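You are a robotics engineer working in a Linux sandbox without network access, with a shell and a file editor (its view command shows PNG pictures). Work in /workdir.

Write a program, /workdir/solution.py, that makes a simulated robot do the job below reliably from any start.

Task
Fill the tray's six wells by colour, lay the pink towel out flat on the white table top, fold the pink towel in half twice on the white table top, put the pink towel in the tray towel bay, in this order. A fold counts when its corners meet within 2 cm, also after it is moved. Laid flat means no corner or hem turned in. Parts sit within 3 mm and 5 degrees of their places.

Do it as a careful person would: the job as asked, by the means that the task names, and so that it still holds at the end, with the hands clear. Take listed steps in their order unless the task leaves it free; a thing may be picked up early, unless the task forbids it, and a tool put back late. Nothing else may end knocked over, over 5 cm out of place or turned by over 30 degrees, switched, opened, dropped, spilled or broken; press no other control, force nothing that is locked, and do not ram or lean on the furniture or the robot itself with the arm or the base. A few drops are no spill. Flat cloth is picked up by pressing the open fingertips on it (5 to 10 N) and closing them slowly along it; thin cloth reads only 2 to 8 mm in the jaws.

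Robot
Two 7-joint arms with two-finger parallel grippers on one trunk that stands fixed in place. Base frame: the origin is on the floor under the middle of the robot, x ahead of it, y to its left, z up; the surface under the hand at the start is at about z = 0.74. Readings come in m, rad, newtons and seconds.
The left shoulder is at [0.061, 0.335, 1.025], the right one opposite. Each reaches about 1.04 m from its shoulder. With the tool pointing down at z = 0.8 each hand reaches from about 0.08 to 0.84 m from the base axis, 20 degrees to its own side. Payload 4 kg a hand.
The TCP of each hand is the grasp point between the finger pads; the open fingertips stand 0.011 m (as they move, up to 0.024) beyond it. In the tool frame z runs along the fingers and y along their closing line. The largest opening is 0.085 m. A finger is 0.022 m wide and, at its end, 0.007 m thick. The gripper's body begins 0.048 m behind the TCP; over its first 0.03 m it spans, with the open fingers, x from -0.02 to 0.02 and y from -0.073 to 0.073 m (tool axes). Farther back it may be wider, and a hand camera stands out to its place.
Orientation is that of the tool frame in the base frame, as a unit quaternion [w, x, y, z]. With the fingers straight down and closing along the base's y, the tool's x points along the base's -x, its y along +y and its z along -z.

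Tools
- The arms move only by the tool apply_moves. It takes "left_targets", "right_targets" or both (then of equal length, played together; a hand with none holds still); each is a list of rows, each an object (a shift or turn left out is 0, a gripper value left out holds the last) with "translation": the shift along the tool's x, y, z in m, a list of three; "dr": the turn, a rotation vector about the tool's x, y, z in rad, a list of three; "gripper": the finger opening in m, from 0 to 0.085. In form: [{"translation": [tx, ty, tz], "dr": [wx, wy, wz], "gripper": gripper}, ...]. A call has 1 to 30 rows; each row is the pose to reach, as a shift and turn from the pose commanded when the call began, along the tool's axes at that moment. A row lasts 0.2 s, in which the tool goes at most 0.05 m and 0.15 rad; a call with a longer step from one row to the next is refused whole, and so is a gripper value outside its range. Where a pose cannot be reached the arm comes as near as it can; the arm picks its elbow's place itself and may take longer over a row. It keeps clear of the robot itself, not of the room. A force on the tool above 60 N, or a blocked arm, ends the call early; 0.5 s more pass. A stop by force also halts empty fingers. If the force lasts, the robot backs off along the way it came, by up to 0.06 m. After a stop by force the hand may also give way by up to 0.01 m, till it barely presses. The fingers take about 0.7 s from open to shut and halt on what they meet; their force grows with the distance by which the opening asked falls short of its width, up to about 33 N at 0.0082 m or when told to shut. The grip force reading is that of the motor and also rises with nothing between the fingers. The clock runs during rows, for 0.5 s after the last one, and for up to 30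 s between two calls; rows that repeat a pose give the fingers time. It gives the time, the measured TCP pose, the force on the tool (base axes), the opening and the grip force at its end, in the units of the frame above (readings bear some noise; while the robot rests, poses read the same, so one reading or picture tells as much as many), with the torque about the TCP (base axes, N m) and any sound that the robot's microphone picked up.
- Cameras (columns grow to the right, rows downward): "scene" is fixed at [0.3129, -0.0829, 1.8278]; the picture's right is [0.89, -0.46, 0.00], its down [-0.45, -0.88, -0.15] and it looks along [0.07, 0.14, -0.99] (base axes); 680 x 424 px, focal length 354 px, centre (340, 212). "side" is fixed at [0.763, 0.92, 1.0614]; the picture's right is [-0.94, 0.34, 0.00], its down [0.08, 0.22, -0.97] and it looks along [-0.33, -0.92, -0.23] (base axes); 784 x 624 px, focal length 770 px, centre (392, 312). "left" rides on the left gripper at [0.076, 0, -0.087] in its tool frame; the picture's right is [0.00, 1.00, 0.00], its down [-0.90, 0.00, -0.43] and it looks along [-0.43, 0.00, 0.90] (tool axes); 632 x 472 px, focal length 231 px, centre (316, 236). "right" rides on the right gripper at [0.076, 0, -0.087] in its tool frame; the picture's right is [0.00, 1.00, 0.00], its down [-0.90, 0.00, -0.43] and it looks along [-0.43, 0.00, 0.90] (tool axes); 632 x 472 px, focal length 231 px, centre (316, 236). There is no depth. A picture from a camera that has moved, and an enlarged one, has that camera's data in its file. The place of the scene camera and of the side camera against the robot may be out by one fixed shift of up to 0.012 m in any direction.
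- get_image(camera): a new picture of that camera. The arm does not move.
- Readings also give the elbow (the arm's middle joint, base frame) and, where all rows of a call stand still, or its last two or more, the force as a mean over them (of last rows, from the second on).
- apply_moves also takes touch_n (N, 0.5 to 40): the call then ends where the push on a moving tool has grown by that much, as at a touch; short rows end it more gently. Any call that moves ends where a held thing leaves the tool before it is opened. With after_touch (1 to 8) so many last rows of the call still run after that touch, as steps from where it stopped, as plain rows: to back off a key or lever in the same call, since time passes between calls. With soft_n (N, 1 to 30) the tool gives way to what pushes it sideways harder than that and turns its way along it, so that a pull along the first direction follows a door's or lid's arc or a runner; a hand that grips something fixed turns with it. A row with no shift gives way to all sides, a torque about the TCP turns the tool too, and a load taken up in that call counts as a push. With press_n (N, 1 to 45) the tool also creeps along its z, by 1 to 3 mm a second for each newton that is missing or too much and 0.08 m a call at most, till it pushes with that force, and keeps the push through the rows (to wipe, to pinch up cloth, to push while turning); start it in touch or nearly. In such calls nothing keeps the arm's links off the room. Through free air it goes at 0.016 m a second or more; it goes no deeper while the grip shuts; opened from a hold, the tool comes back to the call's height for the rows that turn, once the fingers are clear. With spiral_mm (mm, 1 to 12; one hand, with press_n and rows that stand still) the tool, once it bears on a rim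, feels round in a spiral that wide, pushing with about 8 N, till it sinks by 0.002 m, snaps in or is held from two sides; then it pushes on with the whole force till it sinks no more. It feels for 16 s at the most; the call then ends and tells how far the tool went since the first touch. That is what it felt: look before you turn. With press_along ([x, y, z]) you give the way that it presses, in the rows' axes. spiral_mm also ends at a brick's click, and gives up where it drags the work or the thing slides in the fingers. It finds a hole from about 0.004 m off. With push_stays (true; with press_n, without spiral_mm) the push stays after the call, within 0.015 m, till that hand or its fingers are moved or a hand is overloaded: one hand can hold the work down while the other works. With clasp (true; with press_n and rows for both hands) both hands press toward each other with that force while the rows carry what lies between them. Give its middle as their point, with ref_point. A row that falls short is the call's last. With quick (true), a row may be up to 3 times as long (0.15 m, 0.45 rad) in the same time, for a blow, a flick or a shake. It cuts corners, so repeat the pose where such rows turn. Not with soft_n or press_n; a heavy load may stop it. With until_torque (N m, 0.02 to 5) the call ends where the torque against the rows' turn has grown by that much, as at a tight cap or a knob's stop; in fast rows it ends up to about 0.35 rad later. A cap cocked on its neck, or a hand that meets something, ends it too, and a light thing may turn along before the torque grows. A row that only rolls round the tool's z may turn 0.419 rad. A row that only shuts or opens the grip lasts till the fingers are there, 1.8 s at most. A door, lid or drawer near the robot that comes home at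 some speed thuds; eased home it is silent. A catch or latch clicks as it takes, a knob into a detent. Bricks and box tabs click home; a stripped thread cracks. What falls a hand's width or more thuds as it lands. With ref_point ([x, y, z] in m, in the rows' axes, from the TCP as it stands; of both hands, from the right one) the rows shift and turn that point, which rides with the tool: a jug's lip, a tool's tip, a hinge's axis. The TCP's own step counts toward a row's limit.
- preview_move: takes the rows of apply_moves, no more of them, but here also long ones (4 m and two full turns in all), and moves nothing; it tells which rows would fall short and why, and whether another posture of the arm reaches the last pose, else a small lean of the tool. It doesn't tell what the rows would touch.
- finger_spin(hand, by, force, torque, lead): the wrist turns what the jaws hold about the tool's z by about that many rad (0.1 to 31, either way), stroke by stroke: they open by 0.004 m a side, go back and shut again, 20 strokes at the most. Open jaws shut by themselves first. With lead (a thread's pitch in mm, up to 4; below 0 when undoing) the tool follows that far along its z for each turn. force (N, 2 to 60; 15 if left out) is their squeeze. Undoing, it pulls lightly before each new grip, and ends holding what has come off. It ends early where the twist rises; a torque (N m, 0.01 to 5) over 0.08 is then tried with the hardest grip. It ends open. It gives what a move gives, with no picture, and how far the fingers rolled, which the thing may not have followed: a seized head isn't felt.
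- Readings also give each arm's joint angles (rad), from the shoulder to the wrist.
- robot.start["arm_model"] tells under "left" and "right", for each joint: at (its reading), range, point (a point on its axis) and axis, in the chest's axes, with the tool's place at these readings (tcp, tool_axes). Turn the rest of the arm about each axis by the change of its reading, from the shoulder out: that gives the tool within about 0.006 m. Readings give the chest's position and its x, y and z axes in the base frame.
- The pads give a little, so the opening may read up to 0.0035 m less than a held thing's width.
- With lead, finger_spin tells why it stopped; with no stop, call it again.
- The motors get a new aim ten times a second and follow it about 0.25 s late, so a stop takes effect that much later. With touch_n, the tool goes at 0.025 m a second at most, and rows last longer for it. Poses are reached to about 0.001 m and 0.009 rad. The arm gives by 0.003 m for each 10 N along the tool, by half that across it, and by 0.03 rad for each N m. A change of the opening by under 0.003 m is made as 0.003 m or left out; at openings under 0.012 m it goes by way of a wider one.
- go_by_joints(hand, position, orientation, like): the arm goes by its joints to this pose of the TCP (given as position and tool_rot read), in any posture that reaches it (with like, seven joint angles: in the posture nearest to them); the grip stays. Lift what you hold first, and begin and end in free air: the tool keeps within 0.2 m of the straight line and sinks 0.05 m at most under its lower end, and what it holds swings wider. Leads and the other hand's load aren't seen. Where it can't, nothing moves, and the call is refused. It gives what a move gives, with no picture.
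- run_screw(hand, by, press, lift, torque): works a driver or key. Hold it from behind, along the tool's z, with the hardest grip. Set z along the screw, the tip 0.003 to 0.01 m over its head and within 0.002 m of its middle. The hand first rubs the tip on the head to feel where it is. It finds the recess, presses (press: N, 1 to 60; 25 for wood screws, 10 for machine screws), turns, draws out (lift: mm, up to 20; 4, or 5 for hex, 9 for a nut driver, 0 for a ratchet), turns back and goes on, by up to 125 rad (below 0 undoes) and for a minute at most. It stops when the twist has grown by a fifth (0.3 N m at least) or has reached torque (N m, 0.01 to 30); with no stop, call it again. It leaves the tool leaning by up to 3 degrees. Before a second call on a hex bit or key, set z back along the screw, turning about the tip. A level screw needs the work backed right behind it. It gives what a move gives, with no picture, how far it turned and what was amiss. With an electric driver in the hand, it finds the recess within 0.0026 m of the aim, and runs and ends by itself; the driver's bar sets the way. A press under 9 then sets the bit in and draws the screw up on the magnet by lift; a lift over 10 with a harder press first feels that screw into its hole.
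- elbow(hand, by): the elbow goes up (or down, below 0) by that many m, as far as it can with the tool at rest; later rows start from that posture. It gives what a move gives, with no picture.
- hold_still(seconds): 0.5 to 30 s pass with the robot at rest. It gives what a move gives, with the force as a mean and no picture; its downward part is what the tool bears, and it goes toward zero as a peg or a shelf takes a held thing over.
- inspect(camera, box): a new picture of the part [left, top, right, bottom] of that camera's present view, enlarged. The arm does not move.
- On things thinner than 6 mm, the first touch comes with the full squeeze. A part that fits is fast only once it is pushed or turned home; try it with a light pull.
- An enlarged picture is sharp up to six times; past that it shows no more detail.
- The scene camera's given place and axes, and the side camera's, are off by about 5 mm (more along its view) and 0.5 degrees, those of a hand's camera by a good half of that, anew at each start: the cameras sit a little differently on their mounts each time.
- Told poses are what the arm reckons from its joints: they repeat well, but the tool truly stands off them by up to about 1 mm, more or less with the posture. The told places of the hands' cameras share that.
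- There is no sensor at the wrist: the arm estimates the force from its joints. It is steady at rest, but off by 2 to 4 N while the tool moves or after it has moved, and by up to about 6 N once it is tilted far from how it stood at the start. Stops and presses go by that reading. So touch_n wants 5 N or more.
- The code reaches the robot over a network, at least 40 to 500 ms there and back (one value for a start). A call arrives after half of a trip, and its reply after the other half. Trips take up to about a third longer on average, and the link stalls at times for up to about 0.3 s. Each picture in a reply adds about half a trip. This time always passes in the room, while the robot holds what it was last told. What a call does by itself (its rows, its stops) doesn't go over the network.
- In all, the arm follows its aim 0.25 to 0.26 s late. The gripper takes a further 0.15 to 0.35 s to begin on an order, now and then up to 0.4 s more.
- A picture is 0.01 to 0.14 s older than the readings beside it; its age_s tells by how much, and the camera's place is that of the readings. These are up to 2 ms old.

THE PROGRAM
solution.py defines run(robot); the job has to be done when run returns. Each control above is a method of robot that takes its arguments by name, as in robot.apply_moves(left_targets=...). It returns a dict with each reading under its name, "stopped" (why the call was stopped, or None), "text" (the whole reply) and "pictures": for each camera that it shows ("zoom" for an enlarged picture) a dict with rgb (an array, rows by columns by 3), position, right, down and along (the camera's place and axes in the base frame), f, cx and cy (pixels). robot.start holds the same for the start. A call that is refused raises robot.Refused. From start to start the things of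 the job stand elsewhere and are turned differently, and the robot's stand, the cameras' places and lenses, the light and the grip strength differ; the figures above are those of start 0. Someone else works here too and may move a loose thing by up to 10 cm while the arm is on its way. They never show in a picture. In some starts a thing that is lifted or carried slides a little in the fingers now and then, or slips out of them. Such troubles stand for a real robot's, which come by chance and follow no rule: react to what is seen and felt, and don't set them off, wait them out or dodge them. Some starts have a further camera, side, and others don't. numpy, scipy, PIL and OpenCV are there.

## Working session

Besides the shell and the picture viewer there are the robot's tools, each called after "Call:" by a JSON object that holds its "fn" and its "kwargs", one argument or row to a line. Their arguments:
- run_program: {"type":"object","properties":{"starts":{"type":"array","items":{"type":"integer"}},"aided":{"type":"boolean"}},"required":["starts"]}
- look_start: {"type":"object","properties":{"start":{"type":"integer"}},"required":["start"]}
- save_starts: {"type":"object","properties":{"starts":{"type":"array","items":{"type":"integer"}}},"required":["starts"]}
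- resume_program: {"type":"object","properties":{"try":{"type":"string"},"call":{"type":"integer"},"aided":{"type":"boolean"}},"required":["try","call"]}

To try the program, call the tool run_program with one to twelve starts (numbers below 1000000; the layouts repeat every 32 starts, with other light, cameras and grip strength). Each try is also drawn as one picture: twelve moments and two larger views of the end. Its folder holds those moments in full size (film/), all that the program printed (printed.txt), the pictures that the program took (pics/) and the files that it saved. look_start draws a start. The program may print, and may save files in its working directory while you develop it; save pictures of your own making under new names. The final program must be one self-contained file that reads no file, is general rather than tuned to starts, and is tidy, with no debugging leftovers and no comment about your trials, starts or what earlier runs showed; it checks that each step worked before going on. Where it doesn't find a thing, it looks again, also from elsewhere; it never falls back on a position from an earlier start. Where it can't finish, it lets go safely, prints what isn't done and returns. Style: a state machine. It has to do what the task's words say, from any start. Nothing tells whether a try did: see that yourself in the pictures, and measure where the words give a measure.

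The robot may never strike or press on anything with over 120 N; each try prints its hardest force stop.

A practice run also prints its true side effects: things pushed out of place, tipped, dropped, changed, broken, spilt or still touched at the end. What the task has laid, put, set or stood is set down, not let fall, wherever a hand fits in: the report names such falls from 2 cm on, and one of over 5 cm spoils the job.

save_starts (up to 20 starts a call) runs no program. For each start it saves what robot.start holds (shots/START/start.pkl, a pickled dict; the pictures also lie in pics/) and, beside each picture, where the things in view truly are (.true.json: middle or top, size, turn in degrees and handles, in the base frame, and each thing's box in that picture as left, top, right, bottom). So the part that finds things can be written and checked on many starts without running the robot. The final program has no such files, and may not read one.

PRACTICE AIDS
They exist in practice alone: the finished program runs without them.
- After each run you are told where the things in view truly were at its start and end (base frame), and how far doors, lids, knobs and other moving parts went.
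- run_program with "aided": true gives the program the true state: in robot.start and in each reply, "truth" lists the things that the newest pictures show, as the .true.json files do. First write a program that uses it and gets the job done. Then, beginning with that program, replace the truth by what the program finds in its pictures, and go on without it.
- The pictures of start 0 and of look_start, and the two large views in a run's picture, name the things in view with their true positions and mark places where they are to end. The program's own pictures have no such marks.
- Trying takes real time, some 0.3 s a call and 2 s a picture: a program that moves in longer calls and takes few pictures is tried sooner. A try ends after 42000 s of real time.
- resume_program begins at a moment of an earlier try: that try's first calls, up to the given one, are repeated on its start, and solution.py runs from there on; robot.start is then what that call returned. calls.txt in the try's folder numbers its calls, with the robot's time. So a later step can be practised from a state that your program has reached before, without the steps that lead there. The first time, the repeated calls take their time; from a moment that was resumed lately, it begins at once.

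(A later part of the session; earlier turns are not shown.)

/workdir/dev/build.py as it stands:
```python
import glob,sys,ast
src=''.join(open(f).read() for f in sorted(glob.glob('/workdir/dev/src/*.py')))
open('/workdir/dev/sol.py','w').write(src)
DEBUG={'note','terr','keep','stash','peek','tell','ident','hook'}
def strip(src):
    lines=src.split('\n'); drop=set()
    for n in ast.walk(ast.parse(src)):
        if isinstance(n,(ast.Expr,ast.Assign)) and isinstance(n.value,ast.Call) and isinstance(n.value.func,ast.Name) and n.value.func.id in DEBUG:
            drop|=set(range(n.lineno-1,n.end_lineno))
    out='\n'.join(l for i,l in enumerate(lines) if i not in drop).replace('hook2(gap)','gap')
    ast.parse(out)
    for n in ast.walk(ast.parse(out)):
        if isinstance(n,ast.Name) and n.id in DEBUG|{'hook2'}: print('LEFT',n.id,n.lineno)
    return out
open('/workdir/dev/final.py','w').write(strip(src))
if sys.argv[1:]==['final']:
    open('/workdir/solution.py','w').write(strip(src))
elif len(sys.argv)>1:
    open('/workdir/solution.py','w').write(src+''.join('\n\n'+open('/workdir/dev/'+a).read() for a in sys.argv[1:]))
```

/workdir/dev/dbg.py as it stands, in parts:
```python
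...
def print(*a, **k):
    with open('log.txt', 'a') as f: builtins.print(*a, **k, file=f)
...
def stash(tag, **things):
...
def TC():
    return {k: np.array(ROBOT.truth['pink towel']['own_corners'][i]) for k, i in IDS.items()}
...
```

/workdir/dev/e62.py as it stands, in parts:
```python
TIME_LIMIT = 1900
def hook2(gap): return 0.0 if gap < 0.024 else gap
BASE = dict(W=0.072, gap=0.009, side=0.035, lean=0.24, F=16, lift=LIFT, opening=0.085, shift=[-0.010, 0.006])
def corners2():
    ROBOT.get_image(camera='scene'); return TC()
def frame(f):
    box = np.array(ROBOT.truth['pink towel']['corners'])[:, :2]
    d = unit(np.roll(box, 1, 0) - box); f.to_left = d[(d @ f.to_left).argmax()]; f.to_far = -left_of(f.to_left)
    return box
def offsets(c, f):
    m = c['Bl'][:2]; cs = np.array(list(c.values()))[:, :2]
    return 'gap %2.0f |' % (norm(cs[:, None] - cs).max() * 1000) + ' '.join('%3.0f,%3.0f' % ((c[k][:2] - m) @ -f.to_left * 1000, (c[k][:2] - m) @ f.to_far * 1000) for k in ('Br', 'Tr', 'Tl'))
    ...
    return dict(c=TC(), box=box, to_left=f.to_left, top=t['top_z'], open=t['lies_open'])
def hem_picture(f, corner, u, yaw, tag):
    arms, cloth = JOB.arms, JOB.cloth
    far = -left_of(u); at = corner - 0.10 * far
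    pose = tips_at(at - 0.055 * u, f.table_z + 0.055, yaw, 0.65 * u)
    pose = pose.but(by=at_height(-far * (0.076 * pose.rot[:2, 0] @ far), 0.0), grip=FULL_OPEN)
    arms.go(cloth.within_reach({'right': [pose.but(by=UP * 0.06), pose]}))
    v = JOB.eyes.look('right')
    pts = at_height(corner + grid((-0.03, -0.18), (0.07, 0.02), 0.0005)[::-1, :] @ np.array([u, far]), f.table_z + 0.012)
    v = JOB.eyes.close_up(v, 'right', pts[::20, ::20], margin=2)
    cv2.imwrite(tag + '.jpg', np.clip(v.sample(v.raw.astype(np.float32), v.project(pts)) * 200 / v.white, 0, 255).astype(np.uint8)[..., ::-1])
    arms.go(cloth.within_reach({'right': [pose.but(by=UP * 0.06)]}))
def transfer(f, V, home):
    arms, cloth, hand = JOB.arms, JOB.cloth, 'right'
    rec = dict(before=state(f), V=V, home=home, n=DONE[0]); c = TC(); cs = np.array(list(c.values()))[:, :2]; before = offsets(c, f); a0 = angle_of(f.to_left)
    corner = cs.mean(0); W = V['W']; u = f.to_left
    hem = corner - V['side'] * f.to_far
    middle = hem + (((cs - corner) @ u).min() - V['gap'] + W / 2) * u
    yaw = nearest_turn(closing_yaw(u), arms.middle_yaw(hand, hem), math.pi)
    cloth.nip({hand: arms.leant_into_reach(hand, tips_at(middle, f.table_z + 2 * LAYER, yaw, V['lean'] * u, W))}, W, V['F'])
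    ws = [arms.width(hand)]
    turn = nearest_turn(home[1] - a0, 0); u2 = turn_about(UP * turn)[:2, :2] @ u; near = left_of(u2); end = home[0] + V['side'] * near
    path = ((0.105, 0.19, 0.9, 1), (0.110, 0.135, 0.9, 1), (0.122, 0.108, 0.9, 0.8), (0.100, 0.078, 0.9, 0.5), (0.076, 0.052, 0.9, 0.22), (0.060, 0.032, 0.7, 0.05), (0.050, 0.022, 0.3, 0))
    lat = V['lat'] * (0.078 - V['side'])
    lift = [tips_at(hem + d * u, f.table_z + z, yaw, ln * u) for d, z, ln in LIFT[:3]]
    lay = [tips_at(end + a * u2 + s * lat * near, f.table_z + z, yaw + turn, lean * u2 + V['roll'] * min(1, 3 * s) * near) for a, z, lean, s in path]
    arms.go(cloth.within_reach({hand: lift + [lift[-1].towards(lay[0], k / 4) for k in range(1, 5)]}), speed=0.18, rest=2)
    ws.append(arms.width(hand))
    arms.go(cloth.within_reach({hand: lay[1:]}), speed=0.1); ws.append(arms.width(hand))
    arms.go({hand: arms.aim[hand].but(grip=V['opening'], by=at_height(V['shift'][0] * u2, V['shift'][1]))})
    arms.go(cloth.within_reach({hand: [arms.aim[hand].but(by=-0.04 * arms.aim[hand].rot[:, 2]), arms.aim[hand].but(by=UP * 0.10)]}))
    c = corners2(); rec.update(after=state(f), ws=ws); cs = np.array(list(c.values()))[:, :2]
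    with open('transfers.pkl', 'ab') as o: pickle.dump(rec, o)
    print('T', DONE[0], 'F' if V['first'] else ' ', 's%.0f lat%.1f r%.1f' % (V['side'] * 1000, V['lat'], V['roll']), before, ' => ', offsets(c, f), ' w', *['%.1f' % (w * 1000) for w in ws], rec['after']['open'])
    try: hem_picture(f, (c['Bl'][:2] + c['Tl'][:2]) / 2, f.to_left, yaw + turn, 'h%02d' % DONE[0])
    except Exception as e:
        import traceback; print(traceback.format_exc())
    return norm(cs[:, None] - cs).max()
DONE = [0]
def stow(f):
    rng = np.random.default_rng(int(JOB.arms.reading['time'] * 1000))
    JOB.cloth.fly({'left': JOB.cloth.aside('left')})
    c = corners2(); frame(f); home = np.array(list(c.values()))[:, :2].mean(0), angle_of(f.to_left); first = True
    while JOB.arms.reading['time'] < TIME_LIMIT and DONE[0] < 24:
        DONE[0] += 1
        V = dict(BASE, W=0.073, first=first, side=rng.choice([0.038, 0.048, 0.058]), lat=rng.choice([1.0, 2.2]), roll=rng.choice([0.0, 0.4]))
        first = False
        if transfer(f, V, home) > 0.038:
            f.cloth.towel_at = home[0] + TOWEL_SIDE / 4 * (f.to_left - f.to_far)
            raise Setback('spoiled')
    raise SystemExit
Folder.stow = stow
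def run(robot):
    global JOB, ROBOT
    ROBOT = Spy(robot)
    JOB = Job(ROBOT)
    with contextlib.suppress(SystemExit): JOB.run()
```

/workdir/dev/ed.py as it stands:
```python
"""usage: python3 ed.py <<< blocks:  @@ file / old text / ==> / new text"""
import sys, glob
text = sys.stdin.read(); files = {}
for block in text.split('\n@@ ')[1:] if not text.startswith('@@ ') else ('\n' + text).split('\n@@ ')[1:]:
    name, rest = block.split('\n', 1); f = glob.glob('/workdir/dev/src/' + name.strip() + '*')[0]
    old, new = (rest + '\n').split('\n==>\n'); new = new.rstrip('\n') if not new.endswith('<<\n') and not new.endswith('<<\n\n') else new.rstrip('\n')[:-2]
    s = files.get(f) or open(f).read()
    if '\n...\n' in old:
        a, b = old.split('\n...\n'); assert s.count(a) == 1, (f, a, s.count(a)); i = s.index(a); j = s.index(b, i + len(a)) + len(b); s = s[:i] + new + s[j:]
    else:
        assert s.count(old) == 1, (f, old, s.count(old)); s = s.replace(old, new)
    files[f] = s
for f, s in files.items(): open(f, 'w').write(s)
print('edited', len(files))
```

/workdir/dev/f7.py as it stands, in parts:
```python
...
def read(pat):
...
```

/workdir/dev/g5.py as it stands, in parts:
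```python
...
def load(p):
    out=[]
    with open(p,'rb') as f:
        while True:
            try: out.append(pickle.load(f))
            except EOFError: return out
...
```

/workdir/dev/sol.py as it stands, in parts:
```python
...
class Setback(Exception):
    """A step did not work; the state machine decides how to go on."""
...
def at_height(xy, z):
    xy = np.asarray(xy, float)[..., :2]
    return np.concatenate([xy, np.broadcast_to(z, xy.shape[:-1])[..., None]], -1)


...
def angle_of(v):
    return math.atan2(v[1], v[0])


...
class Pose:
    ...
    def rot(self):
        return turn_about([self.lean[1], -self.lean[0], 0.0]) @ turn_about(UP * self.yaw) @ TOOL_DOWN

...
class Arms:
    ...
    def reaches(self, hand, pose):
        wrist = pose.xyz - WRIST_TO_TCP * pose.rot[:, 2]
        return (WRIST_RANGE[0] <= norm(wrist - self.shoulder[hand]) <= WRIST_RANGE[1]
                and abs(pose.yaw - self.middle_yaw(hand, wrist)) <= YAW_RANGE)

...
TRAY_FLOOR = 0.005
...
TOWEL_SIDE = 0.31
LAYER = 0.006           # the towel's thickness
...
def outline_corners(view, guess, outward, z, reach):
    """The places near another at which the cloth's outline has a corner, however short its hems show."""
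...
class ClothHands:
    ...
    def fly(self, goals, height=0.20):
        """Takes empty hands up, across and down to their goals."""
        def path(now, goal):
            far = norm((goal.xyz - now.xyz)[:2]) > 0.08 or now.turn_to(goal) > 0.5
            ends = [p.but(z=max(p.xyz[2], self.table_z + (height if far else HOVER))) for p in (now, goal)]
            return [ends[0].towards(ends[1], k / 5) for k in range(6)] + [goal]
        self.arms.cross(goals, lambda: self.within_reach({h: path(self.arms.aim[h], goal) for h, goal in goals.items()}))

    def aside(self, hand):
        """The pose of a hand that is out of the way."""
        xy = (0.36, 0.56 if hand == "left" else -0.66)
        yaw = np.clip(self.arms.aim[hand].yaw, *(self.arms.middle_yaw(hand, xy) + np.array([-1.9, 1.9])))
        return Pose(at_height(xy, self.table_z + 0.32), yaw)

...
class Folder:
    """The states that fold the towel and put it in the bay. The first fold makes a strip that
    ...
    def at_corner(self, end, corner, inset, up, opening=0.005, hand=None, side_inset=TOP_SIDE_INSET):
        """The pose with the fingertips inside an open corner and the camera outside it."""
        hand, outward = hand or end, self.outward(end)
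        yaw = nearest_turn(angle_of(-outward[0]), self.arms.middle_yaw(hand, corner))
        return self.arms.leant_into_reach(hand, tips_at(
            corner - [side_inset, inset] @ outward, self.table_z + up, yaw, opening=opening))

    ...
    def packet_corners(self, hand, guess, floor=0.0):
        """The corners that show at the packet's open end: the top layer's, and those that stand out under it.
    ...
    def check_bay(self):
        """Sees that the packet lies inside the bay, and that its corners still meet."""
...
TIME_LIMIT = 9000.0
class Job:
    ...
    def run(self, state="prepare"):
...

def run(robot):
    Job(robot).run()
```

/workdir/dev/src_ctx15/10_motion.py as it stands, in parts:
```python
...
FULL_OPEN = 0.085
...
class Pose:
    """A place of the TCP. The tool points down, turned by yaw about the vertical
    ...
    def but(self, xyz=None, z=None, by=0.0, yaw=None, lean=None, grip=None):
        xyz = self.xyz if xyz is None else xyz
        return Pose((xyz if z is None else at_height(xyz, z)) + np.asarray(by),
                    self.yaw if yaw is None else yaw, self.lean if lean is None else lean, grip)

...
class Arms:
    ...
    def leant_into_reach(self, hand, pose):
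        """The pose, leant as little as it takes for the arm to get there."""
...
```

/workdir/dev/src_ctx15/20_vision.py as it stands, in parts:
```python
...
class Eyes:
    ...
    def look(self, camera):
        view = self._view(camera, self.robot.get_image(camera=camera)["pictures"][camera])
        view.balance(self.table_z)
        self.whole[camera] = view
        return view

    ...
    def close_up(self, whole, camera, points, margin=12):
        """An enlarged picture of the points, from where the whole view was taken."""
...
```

View /workdir/dev/m1.png

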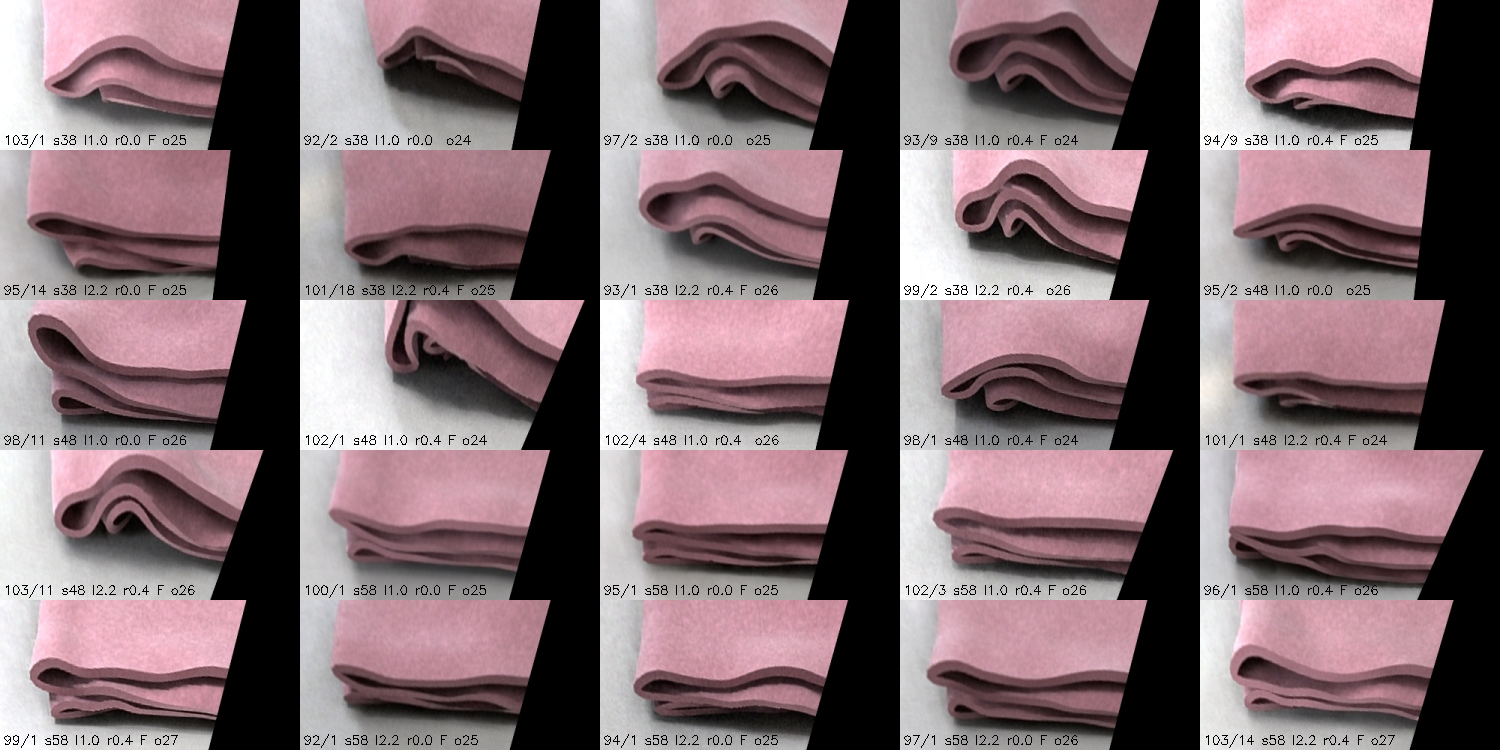

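```bash
cd /workdir/dev; df -h /workdir | tail -1
grep -n "CAMERA_AT\|def facing" -A1 src/*.py | head -30; python3 ed.py <<'EOF'
@@ 70
    def corners_meet(self, corners, slack=0.0):
==>
    def slant_view(self, hand, corner, hem, floor):
        """A view of the packet's open corner from outside one of its hems, low enough to see under the upper layers."""
        outward, z = self.outward("right"), self.table_z + floor + LAYER / 2
        pose = Pose(at_height(corner + SLANT_OUT * outward[hem], z + SLANT_UP), self.arms.aim[hand].yaw)
        self.cloth.fly({hand: self.arms.leant_into_reach(hand, pose.but(by=-pose.rot @ CAMERA_AT, grip=FULL_OPEN))}, height=0.11)
        box = corner + np.array(list(itertools.product((-0.055, 0.03), repeat=2))) @ outward
        return self.eyes.close_up(self.eyes.look(hand), hand, at_height(box, z), margin=0)

    def corners_meet(self, corners, slack=0.0):
@@ 70
# The jaws' readings:
==>
SLANT_OUT, SLANT_UP = 0.135, 0.16               # the camera's place for a look under the packet's upper layers
# The jaws' readings:
EOF
grep -n "def leant_into_reach" -A22 src/10_motion.py; grep -n "def facing" -A22 src/20_vision.py; sed -n 1,32p src/10_motion.py
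```

```text
/dev/vda        252G   40G   43G  49% /
src/20_vision.py:160:    def facing(self, xy, distance, leans=((0.0, 0.0),)):
src/20_vision.py-161-        """Poses of the left hand that have a place in the middle of what its camera sees past the
edited 1
115:    def leant_into_reach(self, hand, pose):
116-        """The pose, leant as little as it takes for the arm to get there."""
117-        outward = unit((pose.xyz - self.shoulder[hand])[:2])
118-        for lean in sorted(np.arange(-0.5, 1.1, 0.04), key=abs):
119-            leant = pose.but(lean=pose.lean + lean * outward, grip=pose.grip)
120-            if self.reaches(hand, leant):
121-                return leant
122-        return pose
123-
124-    def move(self, paths, speed=0.24, rest=0, **options):
125-        """Goes through the poses given for each hand, all hands in step. Returns why
126-        it was stopped, or None; a pose that is not reached counts as a stop."""
127-        tracks = self._tracks({h: p if isinstance(p, list) else [p] for h, p in paths.items()}, speed, rest)
128-        count = len(next(iter(tracks.values())))
129-        start = 0
130-        while start < count:
131-            end = start + 1
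132-            while end < min(count, start + MAX_ROWS) and all(
133-                    self.aim[h].turn_to(t[end]) < 2.9 for h, t in tracks.items()):
134-                end += 1
135-            stopped = self._play({h: t[start:end] for h, t in tracks.items()}, options)
136-            if stopped:
137-                return stopped
160:    def facing(self, xy, distance, leans=((0.0, 0.0),)):
161-        """Poses of the left hand that have a place in the middle of what its camera sees past the
162-        fingers, one for each lean, and leant further all alike if the arm's reach calls for it."""
163-        outward = unit(xy - self.arms.shoulder["left"][:2])
164-        yaw = nearest_turn(math.pi, self.arms.middle_yaw("left", xy))
165-        for extra in sorted(np.arange(-0.4, 0.9, 0.04), key=abs):
166-            poses = [Pose(at_height(xy, self.table_z), yaw, lean + extra * outward) for lean in leans]
167-            poses = [pose.but(by=-pose.rot @ [0.076 - 0.09 * distance, 0.0, distance - 0.087]) for pose in poses]
168-            if all(self.arms.reaches("left", pose) for pose in poses):
169-                return poses
170-        raise Setback("the left hand cannot look there")
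171-
172-    def close_up(self, whole, camera, points, margin=12):
173-        """An enlarged picture of the points, from where the whole view was taken."""
174-        pixels = whole.project(np.asarray(points).reshape(-1, 3))
175-        size = np.array([whole.width, whole.height])
176-        span = size * np.clip(((np.ptp(pixels, axis=0) + 2 * margin) / size).max(), 1 / 5, 1)
177-        corner = np.clip((pixels.min(0) + pixels.max(0) - span) / 2, 0, size - span)
178-        box = [int(v) for v in (*corner, *(corner + span))]
179-        return self._view(camera, self.robot.inspect(camera=camera, box=box)["pictures"]["zoom"])
180-
181-
182-def resample(outline, count):

# ------------------------------------------------------------------ the arms

TOOL_DOWN = np.diag([-1.0, 1.0, -1.0])
FULL_OPEN = 0.085
ROW_TIME = 0.2
MAX_ROWS = 30
WRIST_TO_TCP = 0.309
WRIST_RANGE = (0.262, 0.718)      # distance of the wrist from the shoulder
YAW_RANGE = math.radians(135)     # to either side of the last joint's middle
REST_AT = {"left": (0.45, 0.35), "right": (0.42, -0.48)}
OUT_OF_REACH = "out of reach"


def tip_length(opening):
    """How far the fingertips stand beyond the TCP; they swing on links."""
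    return math.sqrt(0.057 ** 2 - (opening / 2 - 0.006) ** 2) - 0.0327


def hand_boxes(opening):
    """The hand as boxes in the tool frame: an array of (low corner, high corner)."""
    gap, tip = opening / 2, tip_length(opening)
    finger = [((-0.011, gap, tip - 0.010), (0.011, gap + 0.008, tip)),
              ((-0.011, gap, tip - 0.036), (0.011, gap + 0.015, tip - 0.010)),
              ((-0.020, gap, -0.05), (0.020, min(gap + 0.042, 0.074), tip - 0.036))]
    mirrored = [((a[0], -b[1], a[2]), (b[0], -a[1], b[2])) for a, b in finger]
    rest = [((-0.022, -0.074, -0.085), (0.022, 0.074, -0.048)),
            ((-0.047, -0.047, -0.300), (0.047, 0.047, -0.075)),
            ((-0.072, -0.018, -0.115), (-0.030, 0.018, -0.072)),
            ((0.040, -0.020, -0.125), (0.105, 0.020, -0.072))]
    return np.array(finger + mirrored + rest)
```

```bash
cd /workdir/dev; python3 ed.py <<'EOF'
@@ 10
WRIST_TO_TCP = 0.309
==>
WRIST_TO_TCP = 0.309
CAMERA_AT = np.array([0.076, 0.0, -0.087])      # in the tool's frame
@@ 20
-pose.rot @ [0.076 - 0.09 * distance, 0.0, distance - 0.087])
==>
-pose.rot @ (CAMERA_AT + [-0.09 * distance, 0.0, distance]))
@@ 70
STACK_LEAN, STACK_FORCE = 0.009, 0.035, 0.073, 0.24, 16.0
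==>
STACK_LEAN, STACK_FORCE = 0.009, 0.062, 0.073, 0.24, 16.0
@@ 70
STOW_SWING = 0.21
STOW_MIDDLE = (0.079, 0.031)
==>
STOW_SWING = 0.0
STOW_MIDDLE = (0.075, 0.016)
EOF
python3 - <<'EOF'
s=open('e62.py').read()
a=s.index("def hem_picture"); b=s.index("def transfer(f, V, home):")
s=s[:a]+'''def looks(f, hand, floor, crease):
    c = TC(); corner = (c['Bl'][:2] + c['Tl'][:2]) / 2
    seen = f.packet_corners(hand, corner, floor)
    views = [f.slant_view(hand, corner, hem, floor) for hem in (1, 0)]
    if crease: views.append(f.slant_view(hand, corner - 0.14 * f.to_far, 0, floor))
    stash('slant', views=views, guess=corner, outward=f.outward('right'), floor=floor, seen=seen, n=DONE[0])
'''+s[b:]
s=s.replace("(0.060, 0.032, 0.7, 0.05), (0.050, 0.022, 0.3, 0))","(0.060, 0.021 + V['z'] / 2, 0.7, 0.05), (0.050, V['z'], 0.3, 0))")
s=s.replace("'s%.0f lat%.1f r%.1f' % (V['side'] * 1000, V['lat'], V['roll'])","'s%.0f lat%.1f z%.0f' % (V['side'] * 1000, V['lat'], V['z'] * 1000)")
s=s.replace("try: hem_picture(f, (c['Bl'][:2] + c['Tl'][:2]) / 2, f.to_left, yaw + turn, 'h%02d' % DONE[0])","try: looks(f, 'right', 0.0, True)")
a=s.index("DONE = [0]\ndef stow"); b=s.index("def run(robot):")
s=s[:a]+'''DONE = [0]
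_stow = Folder.stow
def stow(f):
    rng = np.random.default_rng(int(JOB.arms.reading['time'] * 1000))
    JOB.cloth.fly({'left': JOB.cloth.aside('left')})
    c = corners2(); frame(f); home = np.array(list(c.values()))[:, :2].mean(0), angle_of(f.to_left); first = True
    for k in range(5):
        if JOB.arms.reading['time'] > TIME_LIMIT - 130: break
        DONE[0] += 1
        V = dict(BASE, W=0.073, first=first, side=rng.choice([0.059, 0.066]), lat=rng.choice([0.0, 1.0]), roll=0.0, z=rng.choice([0.022, 0.033]))
        first = False
        if transfer(f, V, home) > 0.036:
            f.cloth.towel_at = home[0] + TOWEL_SIDE / 4 * (f.to_left - f.to_far)
            raise Setback('spoiled')
    DONE[0] += 1
    c = corners2(); box = frame(f); f.stack = np.array([c[k][:2] for k in ('Br', 'Tr', 'Bl', 'Tl')])
    f.cloth.latest.outline = np.vstack([np.linspace(box[k], box[k - 1], 40) for k in range(4)])
    print('BAY before', offsets(c, f))
    _stow(f)
    with contextlib.suppress(Setback): f.check_bay()
    c = corners2(); frame(f); print('BAY after', offsets(c, f))
    try: looks(f, 'left', TRAY_FLOOR, True)
    except Exception as e:
        import traceback; print(traceback.format_exc())
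    if JOB.arms.reading['time'] > TIME_LIMIT - 500: raise SystemExit
    return "find room"
Folder.stow = stow
'''+s[b:]
s=s.replace("TIME_LIMIT = 1900","TIME_LIMIT = 2000")
open('e63.py','w').write(s)
EOF
python3 build.py dbg.py e63.py; cd ..; python3 -c "import solution"; python3 dev/undef.py solution.py | grep -v "unused local"; sed -n 10,22p dev/e63.py; cd dev; python3 - <<'EOF'
import pickle, sol, numpy as np, types
from sol import *
sol.note=lambda *a:None
st=pickle.load(open('/workdir/shots/5/start.pkl','rb'))
R=types.SimpleNamespace(start=st)
job=Job(R); f=job.folder; arms=job.arms
f.to_left=np.array([0.,1]); f.to_far=np.array([1.,0])
for hand,corner,floor in (('left',(.42,.05),.005),('left',(.52,.2),.005),('left',(.42,.2),.005),('left',(.52,.05),.005),('right',(.61,-.2),0),('right',(.61,-.33),0)):
    corner=np.array(corner)
    p0=f.at_corner('right',corner,0.0,0.082+floor,hand=hand,side_inset=.07)
    for c,hem in ((corner,1),(corner,0),(corner-[.14,0],0)):
        z=.74+floor+.003
        pose=Pose(at_height(c+SLANT_OUT*f.outward('right')[hem],z+SLANT_UP),p0.yaw); pose=arms.leant_into_reach(hand,pose.but(by=-pose.rot@CAMERA_AT,grip=FULL_OPEN))
        print(hand,corner,hem,pose.xyz.round(3),round(pose.yaw,2),pose.lean.round(2),arms.reaches(hand,pose),pose.grip)
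EOF
```

```text
edited 3
unused globals ['USE_TRUTH', 'revive', 'run', 'time', 'under_look']
unused methods []
unread attrs set()
def offsets(c, f):
    m = c['Bl'][:2]; cs = np.array(list(c.values()))[:, :2]
    return 'gap %2.0f |' % (norm(cs[:, None] - cs).max() * 1000) + ' '.join('%3.0f,%3.0f' % ((c[k][:2] - m) @ -f.to_left * 1000, (c[k][:2] - m) @ f.to_far * 1000) for k in ('Br', 'Tr', 'Tl'))
def state(f):
    box = frame(f); t = ROBOT.truth['pink towel']
    return dict(c=TC(), box=box, to_left=f.to_left, top=t['top_z'], open=t['lies_open'])
def looks(f, hand, floor, crease):
    c = TC(); corner = (c['Bl'][:2] + c['Tl'][:2]) / 2
    seen = f.packet_corners(hand, corner, floor)
    views = [f.slant_view(hand, corner, hem, floor) for hem in (1, 0)]
    if crease: views.append(f.slant_view(hand, corner - 0.14 * f.to_far, 0, floor))
    stash('slant', views=views, guess=corner, outward=f.outward('right'), floor=floor, seen=seen, n=DONE[0])
def transfer(f, V, home):
left [0.42 0.05] 1 [0.555 0.126 0.821] -4.71 [ 0.02 -0.01] True 0.085
left [0.42 0.05] 0 [ 0.42  -0.009  0.821] -4.71 [ 0.01 -0.01] True 0.085
left [0.42 0.05] 0 [ 0.28  -0.009  0.821] -4.71 [ 0.01 -0.02] True 0.085
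left [0.52 0.2 ] 1 [0.655 0.276 0.821] -4.71 [ 0.02 -0.  ] True 0.085
left [0.52 0.2 ] 0 [0.52  0.141 0.821] -4.71 [ 0.02 -0.01] True 0.085
left [0.52 0.2 ] 0 [0.38  0.141 0.821] -4.71 [ 0.02 -0.01] True 0.085
left [0.42 0.2 ] 1 [0.555 0.276 0.821] -4.71 [ 0.02 -0.  ] True 0.085
left [0.42 0.2 ] 0 [0.42  0.141 0.821] -4.71 [ 0.02 -0.01] True 0.085
left [0.42 0.2 ] 0 [0.28  0.141 0.821] -4.71 [ 0.02 -0.01] True 0.085
left [0.52 0.05] 1 [0.655 0.126 0.821] -4.71 [ 0.02 -0.01] True 0.085
left [0.52 0.05] 0 [ 0.52  -0.009  0.821] -4.71 [ 0.02 -0.01] True 0.085
left [0.52 0.05] 0 [ 0.38  -0.009  0.821] -4.71 [ 0.01 -0.01] True 0.085
right [ 0.61 -0.2 ] 1 [ 0.745 -0.124  0.816] -4.71 [0.02 0.01] True 0.085
right [ 0.61 -0.2 ] 0 [ 0.61  -0.259  0.816] -4.71 [0.02 0.  ] True 0.085
right [ 0.61 -0.2 ] 0 [ 0.47  -0.259  0.816] -4.71 [0.02 0.  ] True 0.085
right [ 0.61 -0.33] 1 [ 0.745 -0.254  0.816] -4.71 [0.02 0.  ] True 0.085
right [ 0.61 -0.33] 0 [ 0.61  -0.389  0.816] -4.71 [ 0.02 -0.  ] True 0.085
right [ 0.61 -0.33] 0 [ 0.47  -0.389  0.816] -4.71 [ 0.02 -0.  ] True 0.085
```

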